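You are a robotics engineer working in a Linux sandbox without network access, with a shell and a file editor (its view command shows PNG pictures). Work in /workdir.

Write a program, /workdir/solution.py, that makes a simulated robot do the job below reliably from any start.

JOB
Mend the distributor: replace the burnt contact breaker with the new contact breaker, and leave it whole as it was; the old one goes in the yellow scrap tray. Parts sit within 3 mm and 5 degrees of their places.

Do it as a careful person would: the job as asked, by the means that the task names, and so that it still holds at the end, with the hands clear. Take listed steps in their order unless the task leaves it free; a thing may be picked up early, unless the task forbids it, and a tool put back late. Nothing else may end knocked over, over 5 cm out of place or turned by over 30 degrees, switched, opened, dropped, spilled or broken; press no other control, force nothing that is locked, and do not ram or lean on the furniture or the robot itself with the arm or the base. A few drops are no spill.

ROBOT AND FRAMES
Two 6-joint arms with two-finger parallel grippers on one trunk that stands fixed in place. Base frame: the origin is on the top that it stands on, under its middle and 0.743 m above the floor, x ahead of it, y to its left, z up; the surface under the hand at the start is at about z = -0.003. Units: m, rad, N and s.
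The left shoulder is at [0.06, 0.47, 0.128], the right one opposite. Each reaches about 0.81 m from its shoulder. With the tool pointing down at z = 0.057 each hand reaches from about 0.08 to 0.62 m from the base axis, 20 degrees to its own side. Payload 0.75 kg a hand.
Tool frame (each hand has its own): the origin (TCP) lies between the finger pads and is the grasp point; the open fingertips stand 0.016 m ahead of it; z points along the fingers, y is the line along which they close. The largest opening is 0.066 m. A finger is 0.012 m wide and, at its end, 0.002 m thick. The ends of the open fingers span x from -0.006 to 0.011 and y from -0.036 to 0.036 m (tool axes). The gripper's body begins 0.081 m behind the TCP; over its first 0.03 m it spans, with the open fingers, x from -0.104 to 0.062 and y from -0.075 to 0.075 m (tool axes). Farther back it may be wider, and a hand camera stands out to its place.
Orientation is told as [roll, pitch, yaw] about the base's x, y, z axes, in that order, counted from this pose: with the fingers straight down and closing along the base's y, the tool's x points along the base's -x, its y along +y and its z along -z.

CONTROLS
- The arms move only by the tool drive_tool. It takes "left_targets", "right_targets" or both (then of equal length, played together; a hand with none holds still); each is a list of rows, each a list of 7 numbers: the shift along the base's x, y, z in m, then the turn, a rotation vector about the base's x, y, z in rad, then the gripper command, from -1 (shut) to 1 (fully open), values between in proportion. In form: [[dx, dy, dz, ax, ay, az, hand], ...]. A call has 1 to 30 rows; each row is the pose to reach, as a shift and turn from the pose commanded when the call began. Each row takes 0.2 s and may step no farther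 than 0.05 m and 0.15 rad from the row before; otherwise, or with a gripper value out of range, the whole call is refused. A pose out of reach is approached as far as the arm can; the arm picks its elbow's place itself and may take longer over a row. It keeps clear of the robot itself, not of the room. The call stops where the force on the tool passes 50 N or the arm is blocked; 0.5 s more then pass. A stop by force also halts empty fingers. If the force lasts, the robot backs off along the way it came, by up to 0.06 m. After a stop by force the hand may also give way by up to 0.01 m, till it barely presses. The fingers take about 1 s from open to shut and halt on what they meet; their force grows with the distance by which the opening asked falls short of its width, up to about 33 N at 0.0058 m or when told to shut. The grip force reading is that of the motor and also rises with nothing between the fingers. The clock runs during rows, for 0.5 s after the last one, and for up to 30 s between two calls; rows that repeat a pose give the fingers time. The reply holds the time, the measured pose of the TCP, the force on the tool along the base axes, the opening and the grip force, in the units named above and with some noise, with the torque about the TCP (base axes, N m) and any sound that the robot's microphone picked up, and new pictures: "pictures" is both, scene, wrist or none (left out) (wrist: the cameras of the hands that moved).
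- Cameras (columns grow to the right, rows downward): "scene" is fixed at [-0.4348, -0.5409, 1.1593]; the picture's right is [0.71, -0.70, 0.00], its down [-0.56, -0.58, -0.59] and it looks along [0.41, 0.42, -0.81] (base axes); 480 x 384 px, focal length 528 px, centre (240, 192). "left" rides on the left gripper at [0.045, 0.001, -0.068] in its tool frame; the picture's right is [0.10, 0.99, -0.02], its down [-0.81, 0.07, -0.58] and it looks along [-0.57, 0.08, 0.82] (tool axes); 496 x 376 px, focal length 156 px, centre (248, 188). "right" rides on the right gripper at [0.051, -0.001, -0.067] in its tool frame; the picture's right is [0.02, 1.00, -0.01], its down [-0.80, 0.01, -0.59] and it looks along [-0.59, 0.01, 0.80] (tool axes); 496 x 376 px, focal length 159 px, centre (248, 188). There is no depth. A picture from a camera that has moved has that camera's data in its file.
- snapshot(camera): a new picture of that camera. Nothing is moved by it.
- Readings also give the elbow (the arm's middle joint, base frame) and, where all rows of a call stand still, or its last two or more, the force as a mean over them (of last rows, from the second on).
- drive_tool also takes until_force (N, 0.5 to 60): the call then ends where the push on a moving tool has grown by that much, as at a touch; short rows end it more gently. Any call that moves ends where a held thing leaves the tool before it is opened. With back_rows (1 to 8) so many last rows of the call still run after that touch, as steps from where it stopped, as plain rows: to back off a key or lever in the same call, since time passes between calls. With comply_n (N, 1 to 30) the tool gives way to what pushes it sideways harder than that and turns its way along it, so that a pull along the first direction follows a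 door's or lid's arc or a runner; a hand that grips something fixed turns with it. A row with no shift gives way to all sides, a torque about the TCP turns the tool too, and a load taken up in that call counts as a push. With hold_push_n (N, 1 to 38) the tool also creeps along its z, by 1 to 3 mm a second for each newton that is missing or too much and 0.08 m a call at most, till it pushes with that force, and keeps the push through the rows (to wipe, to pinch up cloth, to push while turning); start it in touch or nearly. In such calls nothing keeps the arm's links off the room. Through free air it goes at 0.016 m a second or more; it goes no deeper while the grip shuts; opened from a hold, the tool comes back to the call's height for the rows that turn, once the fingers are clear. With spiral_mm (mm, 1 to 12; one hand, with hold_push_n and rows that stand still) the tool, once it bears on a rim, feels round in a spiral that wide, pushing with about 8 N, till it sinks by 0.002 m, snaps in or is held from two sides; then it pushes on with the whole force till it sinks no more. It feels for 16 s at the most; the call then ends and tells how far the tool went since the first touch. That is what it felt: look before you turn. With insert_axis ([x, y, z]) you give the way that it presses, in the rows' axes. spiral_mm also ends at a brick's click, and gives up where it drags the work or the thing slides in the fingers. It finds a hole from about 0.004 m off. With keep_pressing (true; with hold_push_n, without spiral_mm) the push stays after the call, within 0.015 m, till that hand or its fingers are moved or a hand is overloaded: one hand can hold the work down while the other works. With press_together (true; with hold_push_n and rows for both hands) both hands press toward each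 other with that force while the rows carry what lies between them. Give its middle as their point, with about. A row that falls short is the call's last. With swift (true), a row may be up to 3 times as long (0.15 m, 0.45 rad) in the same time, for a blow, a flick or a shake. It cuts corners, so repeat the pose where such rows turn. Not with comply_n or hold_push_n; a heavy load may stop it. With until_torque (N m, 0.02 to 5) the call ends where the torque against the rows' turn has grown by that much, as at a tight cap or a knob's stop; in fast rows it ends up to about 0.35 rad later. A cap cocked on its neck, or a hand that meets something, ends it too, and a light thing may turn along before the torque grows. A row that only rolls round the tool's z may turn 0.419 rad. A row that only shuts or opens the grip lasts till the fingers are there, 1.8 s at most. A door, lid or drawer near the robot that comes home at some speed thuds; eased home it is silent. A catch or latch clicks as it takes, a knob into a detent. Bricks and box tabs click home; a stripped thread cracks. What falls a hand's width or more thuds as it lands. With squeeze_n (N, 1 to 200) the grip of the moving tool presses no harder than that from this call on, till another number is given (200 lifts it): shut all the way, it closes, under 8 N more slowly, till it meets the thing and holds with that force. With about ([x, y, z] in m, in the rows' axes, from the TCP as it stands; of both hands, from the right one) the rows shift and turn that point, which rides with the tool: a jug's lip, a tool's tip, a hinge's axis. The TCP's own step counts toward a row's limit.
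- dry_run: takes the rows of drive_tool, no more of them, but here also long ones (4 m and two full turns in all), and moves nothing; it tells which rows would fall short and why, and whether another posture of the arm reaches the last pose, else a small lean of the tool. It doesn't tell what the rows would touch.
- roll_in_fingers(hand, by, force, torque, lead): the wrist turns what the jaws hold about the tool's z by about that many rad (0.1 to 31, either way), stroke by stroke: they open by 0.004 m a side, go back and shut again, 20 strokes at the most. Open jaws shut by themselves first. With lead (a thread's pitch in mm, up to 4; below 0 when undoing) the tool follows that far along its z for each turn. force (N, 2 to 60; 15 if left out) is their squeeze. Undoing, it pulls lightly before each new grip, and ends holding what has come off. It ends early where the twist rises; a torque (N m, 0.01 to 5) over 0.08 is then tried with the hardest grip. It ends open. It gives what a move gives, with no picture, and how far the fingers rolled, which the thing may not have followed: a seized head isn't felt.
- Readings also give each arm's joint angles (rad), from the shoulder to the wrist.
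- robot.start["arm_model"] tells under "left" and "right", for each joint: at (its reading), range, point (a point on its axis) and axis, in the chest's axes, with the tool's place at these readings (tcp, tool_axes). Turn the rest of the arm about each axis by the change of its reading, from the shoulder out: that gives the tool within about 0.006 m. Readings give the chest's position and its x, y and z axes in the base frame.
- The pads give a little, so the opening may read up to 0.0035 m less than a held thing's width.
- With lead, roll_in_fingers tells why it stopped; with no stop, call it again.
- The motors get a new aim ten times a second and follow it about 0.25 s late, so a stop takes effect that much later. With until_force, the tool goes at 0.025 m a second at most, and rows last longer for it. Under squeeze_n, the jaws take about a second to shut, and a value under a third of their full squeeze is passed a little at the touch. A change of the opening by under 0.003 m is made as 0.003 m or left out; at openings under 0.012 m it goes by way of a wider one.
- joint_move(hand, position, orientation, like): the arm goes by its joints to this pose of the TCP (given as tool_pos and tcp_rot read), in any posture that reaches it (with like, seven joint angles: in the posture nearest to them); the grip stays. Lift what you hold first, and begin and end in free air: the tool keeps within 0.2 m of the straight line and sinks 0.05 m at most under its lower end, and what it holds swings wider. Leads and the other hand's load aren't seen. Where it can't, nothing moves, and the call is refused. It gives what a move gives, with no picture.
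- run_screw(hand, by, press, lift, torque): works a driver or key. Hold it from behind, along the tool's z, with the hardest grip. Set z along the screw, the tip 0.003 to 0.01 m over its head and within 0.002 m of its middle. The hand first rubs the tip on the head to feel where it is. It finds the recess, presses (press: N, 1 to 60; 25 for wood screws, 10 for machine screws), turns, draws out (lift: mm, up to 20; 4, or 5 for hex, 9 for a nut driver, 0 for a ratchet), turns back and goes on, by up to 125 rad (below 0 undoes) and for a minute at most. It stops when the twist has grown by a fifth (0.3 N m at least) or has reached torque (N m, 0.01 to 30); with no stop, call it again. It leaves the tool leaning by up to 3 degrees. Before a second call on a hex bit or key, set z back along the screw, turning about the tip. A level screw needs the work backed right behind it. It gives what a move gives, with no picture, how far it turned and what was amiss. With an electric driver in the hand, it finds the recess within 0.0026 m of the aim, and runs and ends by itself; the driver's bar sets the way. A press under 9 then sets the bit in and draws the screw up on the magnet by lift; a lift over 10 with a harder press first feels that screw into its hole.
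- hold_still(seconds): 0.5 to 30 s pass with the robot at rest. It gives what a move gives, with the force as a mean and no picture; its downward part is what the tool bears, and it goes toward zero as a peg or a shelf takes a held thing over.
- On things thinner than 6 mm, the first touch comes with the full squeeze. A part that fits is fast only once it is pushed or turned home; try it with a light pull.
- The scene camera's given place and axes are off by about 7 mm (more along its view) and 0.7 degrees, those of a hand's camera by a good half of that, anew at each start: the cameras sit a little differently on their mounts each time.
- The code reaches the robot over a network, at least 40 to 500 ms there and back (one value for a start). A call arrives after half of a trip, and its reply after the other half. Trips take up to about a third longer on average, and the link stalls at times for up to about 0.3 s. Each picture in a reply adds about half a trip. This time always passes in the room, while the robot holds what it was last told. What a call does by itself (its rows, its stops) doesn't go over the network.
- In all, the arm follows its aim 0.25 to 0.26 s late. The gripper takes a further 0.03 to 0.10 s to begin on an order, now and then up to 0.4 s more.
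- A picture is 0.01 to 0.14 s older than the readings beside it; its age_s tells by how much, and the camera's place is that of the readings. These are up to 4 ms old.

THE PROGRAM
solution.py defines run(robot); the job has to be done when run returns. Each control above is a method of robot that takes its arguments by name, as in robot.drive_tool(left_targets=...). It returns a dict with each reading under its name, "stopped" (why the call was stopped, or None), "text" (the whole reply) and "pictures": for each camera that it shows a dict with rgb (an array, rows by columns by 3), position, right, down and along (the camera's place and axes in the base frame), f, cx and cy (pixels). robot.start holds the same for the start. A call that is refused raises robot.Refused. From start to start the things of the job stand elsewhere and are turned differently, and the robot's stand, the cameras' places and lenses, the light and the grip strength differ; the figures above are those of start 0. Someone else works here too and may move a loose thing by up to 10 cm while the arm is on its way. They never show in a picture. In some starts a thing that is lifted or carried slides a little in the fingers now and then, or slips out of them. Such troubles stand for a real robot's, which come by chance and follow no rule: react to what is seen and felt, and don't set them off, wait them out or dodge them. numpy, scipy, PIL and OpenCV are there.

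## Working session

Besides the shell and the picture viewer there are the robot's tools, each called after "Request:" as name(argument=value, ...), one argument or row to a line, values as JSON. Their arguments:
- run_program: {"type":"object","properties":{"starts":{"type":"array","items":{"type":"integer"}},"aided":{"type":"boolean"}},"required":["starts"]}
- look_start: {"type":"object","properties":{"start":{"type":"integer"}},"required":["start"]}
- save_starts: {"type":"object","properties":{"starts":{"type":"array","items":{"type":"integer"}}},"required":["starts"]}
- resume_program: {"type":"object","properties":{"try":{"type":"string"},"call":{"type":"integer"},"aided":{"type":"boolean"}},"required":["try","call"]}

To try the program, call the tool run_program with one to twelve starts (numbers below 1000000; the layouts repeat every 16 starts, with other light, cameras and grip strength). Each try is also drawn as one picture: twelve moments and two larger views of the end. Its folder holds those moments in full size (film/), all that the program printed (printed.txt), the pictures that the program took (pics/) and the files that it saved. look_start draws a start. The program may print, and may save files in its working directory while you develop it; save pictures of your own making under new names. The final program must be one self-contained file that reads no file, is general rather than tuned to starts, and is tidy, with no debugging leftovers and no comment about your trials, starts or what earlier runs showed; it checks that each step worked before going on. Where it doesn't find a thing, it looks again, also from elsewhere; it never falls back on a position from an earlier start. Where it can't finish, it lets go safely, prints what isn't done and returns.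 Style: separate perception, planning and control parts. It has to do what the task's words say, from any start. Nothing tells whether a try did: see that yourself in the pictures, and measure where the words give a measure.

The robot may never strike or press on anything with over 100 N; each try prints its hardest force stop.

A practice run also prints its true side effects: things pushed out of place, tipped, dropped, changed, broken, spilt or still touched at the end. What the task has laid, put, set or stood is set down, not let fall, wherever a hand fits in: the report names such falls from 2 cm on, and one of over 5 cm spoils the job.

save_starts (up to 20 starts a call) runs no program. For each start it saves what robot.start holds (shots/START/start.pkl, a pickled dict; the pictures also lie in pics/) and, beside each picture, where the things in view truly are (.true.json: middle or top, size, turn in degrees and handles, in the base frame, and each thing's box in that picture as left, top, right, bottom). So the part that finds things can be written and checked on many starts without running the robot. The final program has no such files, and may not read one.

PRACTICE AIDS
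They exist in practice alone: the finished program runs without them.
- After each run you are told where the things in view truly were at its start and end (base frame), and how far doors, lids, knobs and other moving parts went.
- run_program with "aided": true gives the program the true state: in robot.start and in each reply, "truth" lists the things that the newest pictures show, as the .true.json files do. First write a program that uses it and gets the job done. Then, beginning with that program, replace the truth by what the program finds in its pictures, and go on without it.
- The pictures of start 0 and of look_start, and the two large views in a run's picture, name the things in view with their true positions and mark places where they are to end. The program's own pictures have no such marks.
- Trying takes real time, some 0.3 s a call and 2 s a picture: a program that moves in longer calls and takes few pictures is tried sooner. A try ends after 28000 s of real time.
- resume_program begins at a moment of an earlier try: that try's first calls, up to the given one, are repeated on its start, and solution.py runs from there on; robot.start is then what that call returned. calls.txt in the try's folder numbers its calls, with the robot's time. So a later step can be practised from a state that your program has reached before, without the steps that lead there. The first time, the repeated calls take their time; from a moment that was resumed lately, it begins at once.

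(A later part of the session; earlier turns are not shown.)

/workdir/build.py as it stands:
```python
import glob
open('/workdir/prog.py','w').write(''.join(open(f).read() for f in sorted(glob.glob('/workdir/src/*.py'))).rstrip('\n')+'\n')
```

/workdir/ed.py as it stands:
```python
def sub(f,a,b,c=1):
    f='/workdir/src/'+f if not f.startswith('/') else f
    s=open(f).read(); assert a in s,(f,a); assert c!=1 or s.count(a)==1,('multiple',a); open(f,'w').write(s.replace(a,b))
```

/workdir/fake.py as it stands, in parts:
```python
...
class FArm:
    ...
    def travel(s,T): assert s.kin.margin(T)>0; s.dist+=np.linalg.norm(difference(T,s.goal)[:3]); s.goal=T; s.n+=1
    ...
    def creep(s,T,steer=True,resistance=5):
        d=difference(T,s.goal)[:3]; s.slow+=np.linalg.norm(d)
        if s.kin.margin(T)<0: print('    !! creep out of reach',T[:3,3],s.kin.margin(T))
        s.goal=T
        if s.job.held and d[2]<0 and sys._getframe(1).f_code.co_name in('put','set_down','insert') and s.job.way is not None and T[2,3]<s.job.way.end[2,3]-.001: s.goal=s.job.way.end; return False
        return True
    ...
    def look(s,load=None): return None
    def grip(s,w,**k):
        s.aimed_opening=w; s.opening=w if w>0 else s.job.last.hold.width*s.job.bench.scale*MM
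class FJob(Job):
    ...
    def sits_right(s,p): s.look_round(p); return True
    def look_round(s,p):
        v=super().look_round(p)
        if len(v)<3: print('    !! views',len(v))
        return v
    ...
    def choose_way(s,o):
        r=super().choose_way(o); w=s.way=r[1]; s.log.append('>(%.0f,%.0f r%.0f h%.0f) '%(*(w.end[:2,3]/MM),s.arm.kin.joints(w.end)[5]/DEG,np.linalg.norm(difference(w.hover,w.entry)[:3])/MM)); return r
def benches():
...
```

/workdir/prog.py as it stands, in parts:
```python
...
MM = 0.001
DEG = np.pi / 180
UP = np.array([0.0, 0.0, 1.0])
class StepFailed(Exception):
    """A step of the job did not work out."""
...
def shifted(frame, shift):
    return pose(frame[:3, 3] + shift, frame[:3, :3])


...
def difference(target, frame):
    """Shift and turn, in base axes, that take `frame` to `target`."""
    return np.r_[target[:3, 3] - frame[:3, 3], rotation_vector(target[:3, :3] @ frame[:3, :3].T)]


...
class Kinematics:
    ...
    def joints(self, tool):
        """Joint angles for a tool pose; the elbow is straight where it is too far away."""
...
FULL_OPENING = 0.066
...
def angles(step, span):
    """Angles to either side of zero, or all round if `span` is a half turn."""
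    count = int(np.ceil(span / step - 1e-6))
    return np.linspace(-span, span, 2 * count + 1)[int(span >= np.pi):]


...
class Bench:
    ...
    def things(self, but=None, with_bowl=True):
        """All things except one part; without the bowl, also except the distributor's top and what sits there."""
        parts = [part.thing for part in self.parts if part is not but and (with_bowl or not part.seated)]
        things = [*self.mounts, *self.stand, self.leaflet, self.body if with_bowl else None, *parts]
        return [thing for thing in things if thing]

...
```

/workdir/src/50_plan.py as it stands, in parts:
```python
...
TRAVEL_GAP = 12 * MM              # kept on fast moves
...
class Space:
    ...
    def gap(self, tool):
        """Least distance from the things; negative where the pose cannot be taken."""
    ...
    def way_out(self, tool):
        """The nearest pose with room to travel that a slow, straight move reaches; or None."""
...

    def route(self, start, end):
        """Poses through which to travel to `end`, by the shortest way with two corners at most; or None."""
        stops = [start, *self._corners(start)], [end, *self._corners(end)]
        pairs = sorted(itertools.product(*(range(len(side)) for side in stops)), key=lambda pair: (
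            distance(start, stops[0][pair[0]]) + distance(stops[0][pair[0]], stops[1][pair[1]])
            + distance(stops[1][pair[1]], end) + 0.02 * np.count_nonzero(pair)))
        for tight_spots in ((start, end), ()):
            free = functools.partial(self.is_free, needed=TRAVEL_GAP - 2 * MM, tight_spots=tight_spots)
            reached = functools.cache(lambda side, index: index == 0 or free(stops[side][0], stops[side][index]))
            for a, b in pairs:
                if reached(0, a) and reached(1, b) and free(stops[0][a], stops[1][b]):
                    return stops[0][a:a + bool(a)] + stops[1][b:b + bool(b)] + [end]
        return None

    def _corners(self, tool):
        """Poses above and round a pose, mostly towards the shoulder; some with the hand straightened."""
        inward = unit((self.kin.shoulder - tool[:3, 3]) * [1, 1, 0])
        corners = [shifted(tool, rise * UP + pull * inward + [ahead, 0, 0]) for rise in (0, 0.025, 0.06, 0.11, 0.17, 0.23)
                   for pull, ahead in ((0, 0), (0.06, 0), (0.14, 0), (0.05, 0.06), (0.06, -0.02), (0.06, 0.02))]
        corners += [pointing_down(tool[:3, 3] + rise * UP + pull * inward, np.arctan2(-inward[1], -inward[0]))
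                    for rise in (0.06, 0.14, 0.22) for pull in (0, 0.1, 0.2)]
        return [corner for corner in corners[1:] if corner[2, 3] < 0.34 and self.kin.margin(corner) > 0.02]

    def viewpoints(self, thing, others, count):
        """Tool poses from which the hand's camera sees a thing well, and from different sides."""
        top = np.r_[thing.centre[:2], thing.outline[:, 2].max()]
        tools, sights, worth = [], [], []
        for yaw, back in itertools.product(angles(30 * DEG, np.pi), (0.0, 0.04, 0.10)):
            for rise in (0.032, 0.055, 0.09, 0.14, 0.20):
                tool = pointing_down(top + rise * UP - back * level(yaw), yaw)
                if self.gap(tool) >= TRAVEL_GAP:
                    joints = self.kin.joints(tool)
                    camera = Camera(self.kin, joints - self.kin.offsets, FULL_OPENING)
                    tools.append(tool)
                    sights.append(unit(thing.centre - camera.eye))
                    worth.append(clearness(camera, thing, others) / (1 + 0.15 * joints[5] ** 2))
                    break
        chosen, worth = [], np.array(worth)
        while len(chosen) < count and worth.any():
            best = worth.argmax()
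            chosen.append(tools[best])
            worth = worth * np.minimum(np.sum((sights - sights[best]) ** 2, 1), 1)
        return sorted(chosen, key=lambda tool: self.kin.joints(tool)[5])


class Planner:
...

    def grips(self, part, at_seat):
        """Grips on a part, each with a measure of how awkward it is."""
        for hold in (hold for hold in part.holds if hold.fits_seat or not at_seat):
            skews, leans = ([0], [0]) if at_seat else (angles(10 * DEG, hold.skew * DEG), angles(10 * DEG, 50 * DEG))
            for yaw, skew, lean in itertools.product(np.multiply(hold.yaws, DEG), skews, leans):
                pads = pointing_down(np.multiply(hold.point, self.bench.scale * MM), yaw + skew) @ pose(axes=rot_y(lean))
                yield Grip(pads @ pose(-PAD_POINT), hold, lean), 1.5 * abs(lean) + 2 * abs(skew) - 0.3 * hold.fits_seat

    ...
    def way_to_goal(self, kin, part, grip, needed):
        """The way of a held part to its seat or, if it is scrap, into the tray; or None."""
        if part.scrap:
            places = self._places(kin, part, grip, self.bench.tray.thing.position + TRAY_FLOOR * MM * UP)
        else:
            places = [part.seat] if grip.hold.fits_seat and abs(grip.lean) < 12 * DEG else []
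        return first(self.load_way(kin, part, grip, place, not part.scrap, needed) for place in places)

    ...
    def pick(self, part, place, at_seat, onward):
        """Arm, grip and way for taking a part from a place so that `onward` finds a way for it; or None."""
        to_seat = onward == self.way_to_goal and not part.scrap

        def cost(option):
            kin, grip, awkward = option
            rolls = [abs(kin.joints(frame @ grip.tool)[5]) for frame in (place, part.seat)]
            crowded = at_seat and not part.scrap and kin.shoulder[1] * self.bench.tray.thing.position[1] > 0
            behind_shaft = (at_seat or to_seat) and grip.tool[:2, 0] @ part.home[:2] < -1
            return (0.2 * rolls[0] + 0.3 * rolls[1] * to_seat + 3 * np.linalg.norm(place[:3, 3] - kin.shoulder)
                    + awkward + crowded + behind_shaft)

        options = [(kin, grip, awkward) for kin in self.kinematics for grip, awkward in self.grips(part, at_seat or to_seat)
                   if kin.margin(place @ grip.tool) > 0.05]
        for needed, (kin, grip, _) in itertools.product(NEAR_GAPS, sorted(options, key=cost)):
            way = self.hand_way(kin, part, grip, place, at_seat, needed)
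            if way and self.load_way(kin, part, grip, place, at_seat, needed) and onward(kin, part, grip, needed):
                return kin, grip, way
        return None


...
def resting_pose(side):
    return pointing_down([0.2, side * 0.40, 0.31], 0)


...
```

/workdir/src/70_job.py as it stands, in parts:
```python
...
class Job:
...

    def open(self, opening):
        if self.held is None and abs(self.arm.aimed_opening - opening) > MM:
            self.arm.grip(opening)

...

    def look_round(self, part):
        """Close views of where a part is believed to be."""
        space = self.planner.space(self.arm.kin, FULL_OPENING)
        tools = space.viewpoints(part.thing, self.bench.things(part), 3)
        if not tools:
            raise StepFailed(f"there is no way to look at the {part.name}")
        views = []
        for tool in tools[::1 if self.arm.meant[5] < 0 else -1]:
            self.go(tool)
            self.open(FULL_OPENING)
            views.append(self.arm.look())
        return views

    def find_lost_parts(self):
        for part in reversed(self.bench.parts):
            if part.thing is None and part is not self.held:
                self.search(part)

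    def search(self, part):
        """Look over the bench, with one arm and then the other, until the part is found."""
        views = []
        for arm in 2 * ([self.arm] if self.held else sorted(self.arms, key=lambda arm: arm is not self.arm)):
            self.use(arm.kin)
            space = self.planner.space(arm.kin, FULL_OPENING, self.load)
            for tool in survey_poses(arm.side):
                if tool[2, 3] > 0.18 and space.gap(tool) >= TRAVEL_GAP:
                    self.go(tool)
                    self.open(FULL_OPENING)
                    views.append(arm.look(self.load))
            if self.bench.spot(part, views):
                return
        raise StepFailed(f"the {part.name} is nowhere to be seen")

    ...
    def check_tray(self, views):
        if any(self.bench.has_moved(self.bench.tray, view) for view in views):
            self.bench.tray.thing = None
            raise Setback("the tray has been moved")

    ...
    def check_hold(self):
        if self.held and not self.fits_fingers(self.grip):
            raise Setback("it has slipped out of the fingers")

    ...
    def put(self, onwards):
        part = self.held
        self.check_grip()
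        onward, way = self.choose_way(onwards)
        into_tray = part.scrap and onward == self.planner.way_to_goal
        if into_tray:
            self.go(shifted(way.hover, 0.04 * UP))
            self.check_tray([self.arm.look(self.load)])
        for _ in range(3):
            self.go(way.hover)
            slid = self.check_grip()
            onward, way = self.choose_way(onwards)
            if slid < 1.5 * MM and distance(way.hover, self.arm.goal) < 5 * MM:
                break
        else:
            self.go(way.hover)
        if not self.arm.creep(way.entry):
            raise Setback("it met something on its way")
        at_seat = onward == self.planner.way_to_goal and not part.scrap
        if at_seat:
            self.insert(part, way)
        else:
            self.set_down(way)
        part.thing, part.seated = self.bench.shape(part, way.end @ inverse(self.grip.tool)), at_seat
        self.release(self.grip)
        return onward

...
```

```bash
cd /workdir && python - <<'E'
from ed import sub
sub('50_plan.py','''    def grips(self, part, at_seat):
        """Grips on a part, each with a measure of how awkward it is."""
        for hold in (hold for hold in part.holds if hold.fits_seat or not at_seat):
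            skews, leans = ([0], [0]) if at_seat else (angles(10 * DEG, hold.skew * DEG), angles(10 * DEG, 50 * DEG))
            for yaw,''','''    def grips(self, part, at_seat, to_seat):
        """Grips on a part, each with a measure of how awkward it is."""
        leans = angles(10 * DEG, 0 if at_seat else 10 * DEG if to_seat else 50 * DEG)
        for hold in (hold for hold in part.holds if hold.fits_seat or not (at_seat or to_seat)):
            skews = angles(10 * DEG, 0 if at_seat else hold.skew * DEG)
            for yaw,''')
sub('50_plan.py','self.grips(part, at_seat or to_seat)','self.grips(part, at_seat, to_seat)')
sub('50_plan.py','abs(grip.lean) < 12 * DEG','abs(grip.lean) < 15 * DEG')
sub('50_plan.py','''    def route(self, start, end):
        """Poses through which to travel to `end`, by the shortest way with two corners at most; or None."""
''','''    def route(self, start, end):
        """Poses through which to travel to `end`, if need be by way of the resting pose; or None."""
        if short := self._short_route(start, end):
            return short
        rest = resting_pose(np.sign(self.kin.shoulder[1]))
        there = self._short_route(rest, end)
        back = there and self._short_route(start, rest)
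        return back and back + there

    def _short_route(self, start, end):
        """The shortest way with two corners at most; or None."""
''')
sub('50_plan.py','((0, 0), (0.06, 0), (0.14, 0), (0.05, 0.06),','((0, 0), (0.06, 0), (0.14, 0), (0.24, 0.02), (0.05, 0.06),')
sub('50_plan.py','def viewpoints(self, thing, others, count):','def viewpoints(self, thing, others, count, least_rise):')
sub('50_plan.py','for rise in (0.032, 0.055, 0.09, 0.14, 0.20):','for rise in least_rise + np.array([0, 0.023, 0.06, 0.11, 0.17]):')
s=open('src/70_job.py').read()
a=s.index('    def look_round('); b=s.index('    def find_lost_parts')
s=s[:a]+'''    def look_round(self, part, count=3, least_rise=0.032):
        """Views of where a part is believed to be, with the hand that much above it."""
        space = self.planner.space(self.arm.kin, FULL_OPENING, self.load)
        tools = space.viewpoints(part.thing, self.bench.things(part), count, least_rise)
        views = []
        for tool in tools[::1 if self.arm.meant[5] < 0 else -1]:
            if self.try_to_go(tool):
                self.open(FULL_OPENING)
                views.append(self.arm.look(self.load))
        if not views:
            raise StepFailed(f"there is no way to look at the {part.name}")
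        return views

'''+s[b:]
a=s.index('    def go('); b=s.index('    def open(')
s=s[:a]+'''    def try_to_go(self, target):
        space = self.planner.space(self.arm.kin, self.arm.opening, self.load)
        start = space.way_out(self.arm.goal)
        route = None if start is None else space.route(start, target)
        if route:
            self.arm.creep(start)
            for tool in route:
                self.arm.travel(tool)
                self.check_hold()
        return bool(route)

    def go(self, target):
        if not self.try_to_go(target):
            raise StepFailed(f"there is no free way for the {self.arm.hand} arm")

'''+s[b:]
s=s.replace('''                if tool[2, 3] > 0.18 and space.gap(tool) >= TRAVEL_GAP:
                    self.go(tool)
''','''                if tool[2, 3] > 0.18 and space.gap(tool) >= TRAVEL_GAP and self.try_to_go(tool):
''')
s=s.replace('''        into_tray = part.scrap and onward == self.planner.way_to_goal
        if into_tray:
            self.go(shifted(way.hover, 0.04 * UP))
            self.check_tray([self.arm.look(self.load)])
''','''        if part.scrap and onward == self.planner.way_to_goal:
            self.check_tray(self.look_round(self.bench.tray, 1, 0.06))
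''')
open('src/70_job.py','w').write(s)
sub('/workdir/fake.py','''    def look_round(s,p):
        v=super().look_round(p)
        if len(v)<3: print('    !! views',len(v))''','''    def look_round(s,p,*a):
        v=super().look_round(p,*a)
        if len(v)<3 and not a: print('    !! views',len(v))''')
sub('/workdir/fake.py',"s.log.append('>(%.0f,%.0f r%.0f h%.0f) '%(*(w.end[:2,3]/MM),s.arm.kin.joints(w.end)[5]/DEG,np.linalg.norm(difference(w.hover,w.entry)[:3])/MM))","x='>(%.0f,%.0f r%.0f h%.0f) '%(*(w.end[:2,3]/MM),s.arm.kin.joints(w.end)[5]/DEG,np.linalg.norm(difference(w.hover,w.entry)[:3])/MM); s.log+=[x]*(x!=s.log[-1])")
E
python build.py; (timeout 550 python fake.py 32 34 39 40 > /tmp/a.txt 2>&1 & timeout 550 python fake.py 41 43 44 46 > /tmp/b.txt 2>&1; wait); cat /tmp/a.txt /tmp/b.txt | sed 's/cap\[.*bur\[/bur[/; s/dus\[.*cap\[/../' | cut -c1-320
```

```text
32 21s fast 8.8 m in 99, slow 1.18 bur[r w25 l0 r85 h16]>(143,-215 r-0 h0) new[r w25 l0 r-166 h0]>(98,64 r95 h16) ..l w54 l0 r-1 h16]>(109,61 r6 h8) 
    !! views 2
34 28s fast 8.9 m in 104, slow 1.21 bur[r w25 l0 r79 h8]>(158,-189 r-0 h0) new[r w25 l0 r-126 h0]>(125,80 r79 h16) ..l w54 l0 r-1 h16]>(138,77 r7 h8) 
39 20s fast 8.6 m in 109, slow 1.13 bur[l w25 l0 r-85 h8]>(129,-114 r0 h0) new[l w25 l-10 r132 h0]>(80,56 r92 h16) ..l w54 l0 r-1 h0]>(97,53 r6 h8) 
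40 20s fast 8.8 m in 102, slow 1.17 bur[r w25 l0 r84 h8]>(161,-166 r-0 h0) new[r w25 l-10 r-117 h0]>(115,78 r97 h16) ..l w54 l0 r-1 h16]>(130,75 r-5 h8) 
41 21s fast 9.0 m in 105, slow 1.21 bur[r w25 l0 r90 h16]>(62,-124 r-0 h0) new[l w25 l0 r1 h8]>(102,75 r-70 h16) ..l w54 l0 r-1 h16]>(114,71 r-3 h8) 
43 18s fast 8.1 m in 105, slow 1.18 bur[r w25 l0 r83 h8]>(169,-190 r-0 h0) new[r w25 l-10 r-62 h0]>(115,75 r87 h16) ..l w54 l0 r-1 h16]>(129,72 r-7 h8) 
46 21s fast 8.8 m in 104, slow 1.16 bur[r w25 l0 r86 h16]>(153,-234 r-0 h0) new[r w25 l-10 r-113 h0]>(114,40 r101 h16) ..l w54 l0 r-1 h16]>(127,36 r-4 h8) 
44 36s fast 10.5 m in 122, slow 1.29 bur[r w25 l0 r86 h8]>(77,-182 r-0 h0) new[l w10 l10 r-14 h0]>(10,276 r-18 h0) new[l w25 l0 r-106 h0]>(72,65 r-91 h16) ..l w54 l0 r-1 h16]>(83,63 r0 h8) 
```

```bash
cd /workdir && wc -l src/*.py && cat solution.py && cat devjob.py
```

```text
  127 src/00_head.py
   81 src/10_model.py
  267 src/15_shapes.py
  229 src/20_calib.py
  160 src/30_fit.py
  152 src/40_find.py
  132 src/45_bench.py
  263 src/50_plan.py
  143 src/60_control.py
  329 src/70_job.py
 1883 total
import sys; sys.path.insert(0,'/workdir')
import devjob
run=devjob.make()
"""dev only: logging and checkpoints round prog"""
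import sys,pickle,time,os,functools
import prog
from prog import *
from dev import wrap_run
R=None
NAMES={'cap':'distributor cap','rotor arm':'rotor arm','dust shield':'dust shield','burnt breaker':'burnt contact breaker','new breaker':'contact breaker','scrap tray':'scrap tray'}
def desc(t): return 'None' if t is None else '%s yaw %.1f tilt %.1f'%(t.position/MM,heading(t.frame)/DEG,tilt(t.frame)/DEG)
def tdesc(T): return '%s yaw %.0f lean %.0f'%(T[:3,3]/MM,heading(T)/DEG,180-tilt(T)/DEG)
def tru(part):
    t=R.truth.get(NAMES[part.name])
    return '' if t is None else 'TRUE %s yaw %s tilt %s'%(np.r_[t['centre'][:2],t['foot_top_z'][0]]/MM,t.get('yaw'),t.get('tilt'))
def after(cls,name):
    def deco(fn):
        old=getattr(cls,name)
        @functools.wraps(old)
        def new(*a,**k):
            t=time.process_time(); r=old(*a,**k); fn(r,time.process_time()-t,*a,**k); return r
        setattr(cls,name,new)
    return deco
def before(cls,name):
    def deco(fn):
        old=getattr(cls,name)
        @functools.wraps(old)
        def new(*a,**k):
            fn(*a,**k); return old(*a,**k)
        setattr(cls,name,new)
    return deco
def P(*a): print('#%d'%R.n,*a)
trace=[]
@after(Arm,'_note')
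def _(r,t,s,reply): trace.append((s.tool,s.force.copy(),s.opening))
def traced(name):
    old=getattr(Arm,name)
    def new(s,*a,**k):
        i=len(trace); T0=s.tool; r='exc'
        try: r=old(s,*a,**k); return r
        finally:
            if len(trace)>i:
                if name=='creep':
                    T=a[0]; ah=direction(T,T0); d=difference(s.tool,T)
                    P('   creep',s.hand[0],'->',r,'dir',ah,'miss',d[:3]/MM,d[3:]/DEG,' '.join('%.1f/%.0f'%(difference(T,x)[:3]@ah/MM,-f@ah) for x,f,w in trace[i:]))
                else: P('  ',name,s.hand[0],'clicked',s.clicked,' '.join('%.1f/%.0f'%((x[2,3]-T0[2,3])/MM,f[2]) for x,f,w in trace[i:]),'side',(s.tool-T0)[:2,3]/MM)
    setattr(Arm,name,new)
for n in('creep','press','relax'): traced(n)
@after(Arm,'travel')
def _(r,t,s,T):
    if R.job.bench: P('   travel',s.hand[0],tdesc(T),'miss',difference(s.tool,T)[:3]/MM)
@after(Arm,'grip')
def _(r,t,s,w,**k): P('   grip %.1f -> %.1f'%(w/MM,s.opening/MM),k)
@after(prog,'settle')
def _(r,t,g,v,*a): P('     settle',len(v),'views',desc(r[0]),'score %.2f cpu %.1f'%(r[1],t))
@after(Bench,'measure')
def _(r,t,s,part,views): P('  measure',part.name,r,desc(part.thing),tru(part))
@after(Bench,'spot')
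def _(r,t,s,part,views): P('  spot',part.name,r,desc(part.thing),tru(part))
@after(Bench,'has_moved')
def _(r,t,s,part,view): P('  has_moved',part.name,r,tru(part))
@after(Bench,'set_distributor')
def _(r,t,s,cap): P('  distributor',desc(cap),'s %.3f'%cap.scale,tru(s.cap))
@after(prog,'fit_in_hand')
def _(r,t,th,v,*o):
    d=difference(inverse(v.tool)@r[0].frame,inverse(v.tool)@th.frame); P('  in hand: moved',d[:3]/MM,d[3:]/DEG,'score %.2f'%r[1],desc(r[0]),tru(R.job.held),'w %.1f'%(v.opening/MM))
@after(Job,'choose_grip')
def _(r,t,s,part,o): P('  choose_grip',part.name,'L' if r[0].shoulder[1]>0 else 'R','w',r[1].hold.width,tdesc(r[2].end),'cpu %.1f'%t)
@after(Job,'choose_way')
def _(r,t,s,o): P('  choose_way',r[0].__name__,tdesc(r[1].end),'cpu %.1f'%t)
@after(Job,'sits_right')
def _(r,t,s,part):
    d=difference(part.thing.frame,part.seat); P('  sits_right',part.name,r,d[:3]/MM,d[3:]/DEG,tru(part))
def save(job,name):
    for a in job.arms: a.robot=None
    pickle.dump(job,open('ck_%d_%s.pkl'%(R.n,name),'wb'))
    for a in job.arms: a.robot=R
def make(ck=None,first=0,last=99,hook=None):
    @wrap_run
    def run(robot):
        global R; R=robot
        old=Job.steps
        def steps(s):
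            R.job=s
            if ck:
                s.__dict__.update(pickle.load(open('/workdir/runs/'+ck,'rb')).__dict__)
                for a in s.arms: a.robot=R
            def mk(i,name,fn):
                def f():
                    P('=====',i,name,'t=%.0f'%R.t)
                    if i: save(s,'s%d'%i)
                    if hook: hook(s,i)
                    fn()
                return name,f
            return [mk(i,*x) for i,x in enumerate(old(s))][first:last+1]
        Job.steps=steps; said=[]
        def pr(*a): said.append('#%d '%R.n+' '.join(map(str,a))); P('!!!!',*a)
        prog.print=pr
        prog.run(robot)
        return ' | '.join(said)[-700:]+' calls %d t %.0f'%(R.n,R.t)
    return run
```

```bash
cd /workdir && cat src/00_head.py src/10_model.py src/15_shapes.py
```

```text
"""Replace the contact breaker of an ignition distributor.

The arms first calibrate themselves from their own pictures.  Cap, rotor arm and dust
shield are then taken off and parked, the burnt breaker is laid in the scrap tray, the
new one is set on its pins, and shield, rotor and cap go back on.

Parts of this file: geometry, robot model, perception, planning, control, job.
"""
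import collections
import dataclasses
import functools
import itertools

import cv2
import numpy as np
from scipy import ndimage
from scipy.linalg import block_diag
from scipy.spatial import ConvexHull
from scipy.spatial.transform import Rotation

MM = 0.001
DEG = np.pi / 180
UP = np.array([0.0, 0.0, 1.0])


class StepFailed(Exception):
    """A step of the job did not work out."""


class Setback(StepFailed):
    """Something went amiss that another attempt may put right."""


# ======================================================================================
# Geometry: poses are 4 x 4 matrices
# ======================================================================================

def rotation(vector):
    return Rotation.from_rotvec(vector).as_matrix()


def rotation_vector(matrix):
    return Rotation.from_matrix(matrix).as_rotvec()


def rot_y(angle):
    c, s = np.cos(angle), np.sin(angle)
    return np.array([[c, 0, s], [0, 1, 0], [-s, 0, c]])


def rot_z(angle):
    c, s = np.cos(angle), np.sin(angle)
    return np.array([[c, -s, 0], [s, c, 0], [0, 0, 1]])


def pose(position=(0, 0, 0), axes=np.eye(3)):
    frame = np.eye(4)
    frame[:3, :3], frame[:3, 3] = axes, position
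    return frame


def inverse(frame):
    return pose(-frame[:3, :3].T @ frame[:3, 3], frame[:3, :3].T)


def apply(frame, points):
    return np.asarray(points, float) @ frame[:3, :3].T + frame[:3, 3]


def shifted(frame, shift):
    return pose(frame[:3, 3] + shift, frame[:3, :3])


def at_height(frame, height):
    return shifted(frame, UP * (height - frame[2, 3]))


def difference(target, frame):
    """Shift and turn, in base axes, that take `frame` to `target`."""
    return np.r_[target[:3, 3] - frame[:3, 3], rotation_vector(target[:3, :3] @ frame[:3, :3].T)]


def distance(target, frame):
    return np.linalg.norm(target[:3, 3] - frame[:3, 3])


def direction(target, frame):
    return unit(target[:3, 3] - frame[:3, 3])


def displaced(frame, step):
    return pose(frame[:3, 3] + step[:3], rotation(step[3:6]) @ frame[:3, :3])


def wrap(angle, period=2 * np.pi):
    return (angle + period / 2) % period - period / 2


def unit(vectors):
    return vectors / np.maximum(np.linalg.norm(vectors, axis=-1, keepdims=True), 1e-12)


def heading(frame):
    """Turn of a frame about the vertical, read from its y axis."""
    return np.arctan2(-frame[0, 1], frame[1, 1])


def tilt(frame):
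    return np.arccos(np.clip(frame[2, 2], -1, 1))


def pointing_down(position, yaw, lean=(0, 0, 0)):
    """Tool pose with the fingers down, turned by `yaw` and then by the vector `lean`."""
    return pose(position, rotation(lean) @ rot_z(yaw) @ np.diag([-1.0, 1.0, -1.0]))


def level(angle):
    """The horizontal direction at this angle from the x axis."""
    return np.array([np.cos(angle), np.sin(angle), 0])


def cross_matrices(v):
    zero = np.zeros(len(v))
    return np.stack([zero, -v[:, 2], v[:, 1], v[:, 2], zero, -v[:, 0],
                     -v[:, 1], v[:, 0], zero], 1).reshape(-1, 3, 3)


# ======================================================================================
# Robot model
# ======================================================================================

class Kinematics:
    """One arm: waist, shoulder, elbow and a spherical wrist, with its calibration."""

    def __init__(self, start, hand):
        model = start["arm_model"][hand]
        real = [i for i, axis in enumerate(model["axis"]) if np.any(axis)]
        chest = UP * start["chest position"][2]
        points = np.array(model["point"])[real] + chest
        tool = pose(np.array(model["tcp"]) + chest, np.array(model["tool_axes"]).T)
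        self.shoulder = points[1]
        self.lengths = np.linalg.norm(np.diff([*points[[1, 2, 4]], tool[:3, 3]], axis=0), axis=1)
        joints = self.joints(tool)
        sense = np.sign(np.sum(self.jacobian(joints)[3:].T * np.array(model["axis"])[real], 1))
        room = (np.array(model["range"]) - np.array(model["at"])[:, None])[real]
        self.limits = np.sort(joints[:, None] + sense[:, None] * room, axis=1)
        picture = start["pictures"][hand]
        self.nominal_mount = inverse(read_tool(start, hand)) @ read_camera(picture)
        self.lens = picture["f"], np.array([picture["cx"], picture["cy"]]) - 0.5, np.array(picture["rgb"].shape[1::-1])
        self.errors = np.zeros(12)  # six encoder offsets, then the camera's shift and turn

    def chain(self, q):
        """Elbow, wrist centre, tool pose and joint axes."""
        waist = rot_z(q[0])
        forearm = waist @ rot_y(q[1] + q[2]) @ rot_z(q[3])
        tool = forearm @ rot_y(q[4]) @ rot_z(q[5])
        elbow = self.shoulder + self.lengths[0] * (waist @ rot_y(q[1]))[:, 2]
        wrist = elbow + self.lengths[1] * forearm[:, 2]
        axes = np.array([UP, waist[:, 1], waist[:, 1], forearm[:, 2], forearm[:, 1], tool[:, 2]])
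        return elbow, wrist, pose(wrist + self.lengths[2] * tool[:, 2], tool), axes

    def tool(self, q):
        return self.chain(q)[2]

    def jacobian(self, q):
        elbow, wrist, tool, axes = self.chain(q)
        pivots = np.array([self.shoulder, self.shoulder, elbow, wrist, wrist, wrist])
        return np.vstack([np.cross(axes, tool[:3, 3] - pivots).T, axes.T])

    def joints(self, tool):
        """Joint angles for a tool pose; the elbow is straight where it is too far away."""
        upper, fore, hand = self.lengths
        reach = tool[:3, 3] - hand * tool[:3, 2] - self.shoulder
        waist = np.arctan2(reach[1], reach[0])
        elbow = np.arccos(np.clip((reach @ reach - upper ** 2 - fore ** 2) / (2 * upper * fore), -1, 1))
        shoulder = (np.arctan2(np.hypot(*reach[:2]), reach[2])
                    - np.arctan2(fore * np.sin(elbow), upper + fore * np.cos(elbow)))
        w = (rot_z(waist) @ rot_y(shoulder + elbow)).T @ tool[:3, :3]
        return np.array([waist, shoulder, elbow, np.arctan2(w[1, 2], w[0, 2]),
                         np.arccos(np.clip(w[2, 2], -1, 1)), np.arctan2(w[2, 1], -w[2, 0])])

    @property
    def offsets(self):
        return self.errors[:6]

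    def camera(self, read_joints, errors=None):
        """True pose of the hand's camera at these joint readings."""
        errors = self.errors if errors is None else errors
        return self.tool(read_joints + errors[:6]) @ displaced(self.nominal_mount, errors[6:])

    def margin(self, tool):
        """How far (rad) the arm stays from its joint stops and singular postures."""
        q = self.joints(tool)
        read = q - self.offsets
        return min(np.min(read - self.limits[:, 0]), np.min(self.limits[:, 1] - read),
                   q[2] - 0.25, q[4] - 0.2, 1.5 - abs(q[3]))


def read_tool(reply, hand):
    axes = Rotation.from_euler("xyz", reply[hand + "_tcp_rot"]).as_matrix()
    return pose(reply[hand + "_tool_pos"], axes @ np.diag([-1.0, 1.0, -1.0]))


def read_camera(picture):
    axes = np.array([picture["right"], picture["down"], picture["along"]]).T
    return pose(picture["position"], Rotation.from_matrix(axes).as_matrix())


# ======================================================================================
# Shapes of the parts and of the fingers, in millimetres
# ======================================================================================

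EDGE_SPACING = 1.0
FAR = 45 * MM
SKIN = 0.15  # rays may graze a solid this deeply without being hidden by it


def line_samples(a, b):
    """Points along a straight edge, with its direction."""
    length = np.linalg.norm(b - a)
    samples = np.empty((int(length / EDGE_SPACING), 6))
    samples[:, :3] = a + np.outer((np.arange(len(samples)) + 0.5) / max(len(samples), 1), b - a)
    samples[:, 3:] = (b - a) / max(length, 1e-9)
    return samples


class Round:
    """An upright cylinder or cone, perhaps with a bore."""

    def __init__(self, paint, radius, low, high, at=(0, 0), top_radius=None, bore=0, covered=False):
        self.paint, self.low, self.high, self.bore = paint, low, high, bore
        self.at = np.array(at, float)
        self.radii = radius, top_radius or radius
        self.flare = (self.radii[1] - radius) / (high - low)
        rims = [(self.radii[1], high), (bore, high)] * (not covered) + [(radius, low)] * (high - low > 1)
        self.samples = np.vstack([self.rim(*rim) for rim in rims])

    def rim(self, radius, height):
        angle = np.linspace(0, 2 * np.pi, int(2 * np.pi * radius / EDGE_SPACING), endpoint=False)
        c, s = np.cos(angle), np.sin(angle)
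        return np.c_[self.at + radius * np.c_[c, s], np.full(len(c), height), -s, c, 0 * c]

    def edges(self, eye):
        found = [self.samples]
        towards = eye[:2] - self.at
        cosine = (self.radii[0] + self.flare * (eye[2] - self.low)) / max(np.hypot(*towards), 1e-6)
        for side in (-1, 1) if abs(cosine) < 1 else ():
            angle = np.arctan2(towards[1], towards[0]) + side * np.arccos(cosine)
            out = np.array([np.cos(angle), np.sin(angle)])
            found.append(line_samples(np.append(self.at + self.radii[0] * out, self.low),
                                      np.append(self.at + self.radii[1] * out, self.high)))
        return np.vstack(found)

    def _crossings(self, eye, rays, radius):
        start = eye[:2] - self.at
        a, b = np.sum(rays[:, :2] ** 2, 1) + 1e-12, rays[:, :2] @ start
        half = np.sqrt(np.maximum(b * b - a * (start @ start - radius ** 2), 0))
        return (-b - half) / a, (half - b) / a

    def entry(self, eye, rays):
        """Multiple of each ray at which it enters the solid; infinite where it misses."""
        near, far = self._crossings(eye, rays, min(self.radii) - SKIN)
        ends = (np.array([[self.low + SKIN], [self.high - SKIN]]) - eye[2]) / (rays[:, 2] + 1e-12)
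        enter, leave = np.maximum(near, ends.min(0)), np.minimum(far, ends.max(0))
        if self.bore:
            near, far = self._crossings(eye, rays, self.bore + SKIN)
            enter = np.where((near < enter) & (enter < far), far, enter)
        return np.where((enter < leave) & (leave > 0), enter, np.inf)

    def distance(self, points):
        radius = np.hypot(*(points[:, :2] - self.at).T)
        out = (radius - np.interp(points[:, 2], (self.low, self.high), self.radii)) / np.hypot(1, self.flare)
        out = np.maximum(out, self.bore - radius) if self.bore else out
        over = np.maximum(points[:, 2] - self.high, self.low - points[:, 2])
        return np.where((out > 0) & (over > 0), np.hypot(out, over), np.maximum(out, over))


class Loft:
    """A convex solid between two outlines with matching corners."""

    def __init__(self, paint, first, second):
        self.paint = paint
        first, second = np.array(first, float), np.array(second, float)
        self.planes = np.unique(ConvexHull(np.vstack([first, second])).equations.round(6), axis=0)
        pairs = [*zip(first, np.roll(first, 1, 0)), *zip(second, np.roll(second, 1, 0)), *zip(first, second)]
        self.samples = np.vstack([line_samples(a, b) for a, b in pairs])

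    def edges(self, eye):
        return self.samples

    def entry(self, eye, rays):
        slope = rays @ self.planes[:, :3].T + 1e-12
        reach = -(self.planes[:, :3] @ eye + self.planes[:, 3] + SKIN) / slope
        enter = np.where(slope < 0, reach, -np.inf).max(1)
        leave = np.where(slope > 0, reach, np.inf).min(1)
        return np.where((enter < leave) & (leave > 0), enter, np.inf)

    def distance(self, points):
        return (self.planes[:, :3] @ points.T + self.planes[:, 3:]).max(0)


def block(paint, x, y, z):
    corners = [(x[0], y[0]), (x[1], y[0]), (x[1], y[1]), (x[0], y[1])]
    return Loft(paint, *([(*corner, level) for corner in corners] for level in z))


class Thing:
    """Solids at a pose, with a size factor."""

    def __init__(self, solids, frame, scale=1.0):
        self.solids, self.frame, self.scale = solids, frame, scale

    @property
    def position(self):
        return self.frame[:3, 3]

    def at(self, frame):
        return Thing(self.solids, frame, self.scale)

    def to_world(self, points):
        return apply(self.frame, np.asarray(points, float) * self.scale * MM)

    def to_local(self, points):
        return apply(inverse(self.frame), points) / (self.scale * MM)

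    def entries(self, eye, points):
        """For each solid, the share of the way from the eye to each point at which it is met."""
        eye = self.to_local(eye)
        rays = self.to_local(points) - eye
        return np.array([solid.entry(eye, rays) for solid in self.solids])

    def gap(self, points):
        """Distance to the nearest of the points, or FAR if it is more than that."""
        local = self.to_local(points)
        local = local[np.all((local > self.bounds[0] - FAR / MM) & (local < self.bounds[1] + FAR / MM), 1)]
        if len(local) == 0:
            return FAR
        return min(FAR, *(solid.distance(local).min() * self.scale * MM for solid in self.solids))

    def outline(self):
        """Points along all edges, some millimetres apart."""
        return self.to_world(np.vstack([solid.samples[::3, :3] for solid in self.solids]))

    def bounds(self):
        """Lowest and highest coordinates, in the thing's own axes and units."""
        local = self.to_local(self.outline)
        return np.array([local.min(0), local.max(0)])

    def ball(self):
        """Centre and radius of a sphere round the thing."""
        centre = self.to_world(self.bounds.mean(0))
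        return centre, np.linalg.norm(self.outline - centre, axis=1).max()

    @property
    def centre(self):
        return self.ball[0]

    def offset_from(self, other):
        """How far any of its points lies from that of the same thing at another pose."""
        return np.linalg.norm(self.outline - other.outline, axis=1).max()

    def turned(self, turn, about=None):
        """The thing turned by a rotation vector about a point, by default its centre."""
        about = self.centre if about is None else about
        return self.at(pose(about, rotation(turn)) @ shifted(self.frame, -about))

    def visible_edges(self, view, others=()):
        """Points on the edges that this view shows, and the edges' directions."""
        samples = np.vstack([solid.edges(self.to_local(view.eye)) for solid in self.solids])
        points, directions = self.to_world(samples[:, :3]), samples[:, 3:] @ self.frame[:3, :3].T
        shown = view.sees(points, (self, *others))
        return points[shown], directions[shown]

    def visible_surface(self, view, others=(), across=30):
        """Points spread evenly over what this view shows of the thing, and their paints."""
        centre, radius = self.ball
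        along = unit(centre - view.eye)
        right = unit(np.cross(view.camera[:3, 1], along))
        steps = np.linspace(-1.1, 1.1, across) * radius
        aims = (centre + steps[:, None, None] * right + steps[:, None] * np.cross(along, right)).reshape(-1, 3)
        entries = self.entries(view.eye, aims)
        hit = np.isfinite(entries.min(0))
        points = view.eye + (aims[hit] - view.eye) * entries.min(0)[hit, None]
        paints = np.array([PAINTS.index(solid.paint) for solid in self.solids])[entries.argmin(0)[hit]]
        shown = view.sees(points, others)
        return points[shown], paints[shown]


def breaker(lever, frame, eye):
    """Two tubes and the web between them, with the spring on one side and the heel on the other."""
    return [Round(lever, 5.4, 0, 16.1, (-8, 0), bore=3.1), Round(frame, 4.4, 0, 15.6, (7.6, 0), bore=2, covered=True),
            Round(eye, 4.4, 15.6, 16.1, (7.6, 0), bore=2), block(frame, (-3.5, 4.5), (-4.2, 3.8), (0, 15.3)),
            block(lever, (-6, 6.6), (-5.8, -4.6), (3, 12.8)), block(lever, (-3, 0.4), (3, 5.8), (4.3, 11.5))]


PAINTS = ["red", "yellow", "black", "light", "steel"]
TOWERS = [((0, 0), 77.4)] + [((13.7 * a, 13.7 * b), 70.0) for a in (-1, 1) for b in (-1, 1)]
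CAP = ([Round("red", 35.8, 0, 31.5), Round("red", 27.1, 31.5, 54.8)]
       + [Round("red", 5.9, 54.8, top - 0.8, at) for at, top in TOWERS]
       + [Round("yellow", 3.7, top - 0.8, top, at) for at, top in TOWERS])
ROTOR = [Round("black", 10.8, 0, 18.7), block("black", (8, 19.3), (-3.8, 3.8), (10.4, 18.7)),
         block("yellow", (-2.3, 22.1), (-2.7, 2.7), (18.7, 19.6))]
SHIELD = [Round("light", 27.5, 0, 21.3, bore=8.7)]
BREAKER = breaker("red", "steel", "light")
BURNT = breaker("black", "black", "black")
BODY = [Round("light", 35.8, -6.2, -0.2), Round("light", 32.5, -0.2, 2.8), Round("light", 31.4, 6.6, 7, bore=28.6),
        Round("yellow", 28.6, 3.0, 3.4), Round("light", 7.3, 3.4, 28.2), Round("light", 5.5, 28.2, 39.1),
        Round("light", 5.5, 39.1, 40.5, top_radius=4.5)]
BODY_HEIGHT = 87.4  # from the bench up to the cap's seat
STAND = [Round("light", 34, -20, -6.2), block("red", (-23, 23), (-23, 23), (-82, -20)),
         block("red", (-53, 53), (-42, 42), (-BODY_HEIGHT, -80))]
VACUUM_CAN = [Round("light", 6, 30, 48), Round("light", 6, 47, 53, top_radius=20.5), Round("light", 20.5, 53, 58),
              Round("light", 20.5, 58, 69, top_radius=4), Round("light", 2.5, 69, 81)]
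TRAY_HEIGHT, TRAY_FLOOR, TRAY_WALL = 25, 4, 5


def stand_under(cap):
    """Foot and vacuum can of the distributor on which this cap sits."""
    can = cap.frame @ pose(-23 * cap.scale * MM * UP, rot_y(-np.pi / 2))
    return [Thing(STAND, cap.frame, cap.scale), Thing(VACUUM_CAN, can, cap.scale)]


def tray(length, width):
    x, y, z = np.array([-length, length]) / 2, np.array([-width, width]) / 2, (0, TRAY_HEIGHT)
    return ([block("yellow", x, y, (-1, 0))]
            + [block("yellow", (end, end - np.sign(end) * TRAY_WALL), y, z) for end in x]
            + [block("yellow", x, (end, end - np.sign(end) * TRAY_WALL), z) for end in y])


MAST_FOOT = [Round("light", 50, 0, 45)]


def robot_mounts(base):
    """The mast between the arms, and the arms' feet."""
    return [Thing([Round("black", 55, -12, 0), *MAST_FOOT, Round("black", 44, 45, 57), Round("black", 34, 57, 94)], base),
            Thing([Round("light", 19, low, low + 25) for low in range(0, 300, 25)], base @ pose(0.09 * UP, rot_y(-18 * DEG))),
            *(Thing([block("black", (-45, 165), (-120, 120), (-20, 80))], base @ pose([0, y, 0])) for y in (-0.47, 0.47))]


FULL_OPENING = 0.066
FINGER_SEEN = [[(8.3, 15, 1.0), (-1.4, 15, 1.0), (-11.5, -56, 14), (25.3, -43, 11.5)],  # x, z, thickness
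               [(25.3, -43, 11.5), (-11.5, -56, 14), (-11, -75, 30), (27, -75, 30), (34, -54, 24), (33, -49, 18)]]
FINGER_HULL = [[(9, 15.5, 2), (-3, 15.5, 2), (-24, -52, 25), (31, -52, 25)],
               [(31, -52, 25), (-24, -52, 25), (-24, -77, 25), (31, -77, 25)]]


def finger(outline, side, opening):
    inner = opening / MM / 2
    return Loft("black", [(x, side * inner, z) for x, z, _ in outline],
                [(x, side * (inner + thickness), z) for x, z, thickness in outline])


@functools.lru_cache
def fingers(opening):
    """The fingers as they look, in the tool's axes."""
    return Thing([finger(outline, side, opening) for outline in FINGER_SEEN for side in (-1, 1)], pose())


@functools.lru_cache
def jaws(opening):
    """The room that the fingers take, in the tool's axes."""
    return Thing([finger(outline, side, opening) for outline in FINGER_HULL for side in (-1, 1)], pose())


PALM = [block("black", (-21, 21), (-75, 75), (-97, -77)), block("black", (-28, 28), (-28, 28), (-130, -97)),
        block("black", (-111, -28), (-24, 24), (-133, -97)), block("black", (36, 62), (-12, 12), (-90, -66)),
        Round("black", 40, -235, -130)]
FOREARM = [Round("black", 30, low, low + 30) for low in range(0, 300, 60)]
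PAD_POINT = np.array([3.4, 0, 9]) * MM  # where the pads hold a thing, in the tool's axes
FINGERTIP = 15.5 * MM
```

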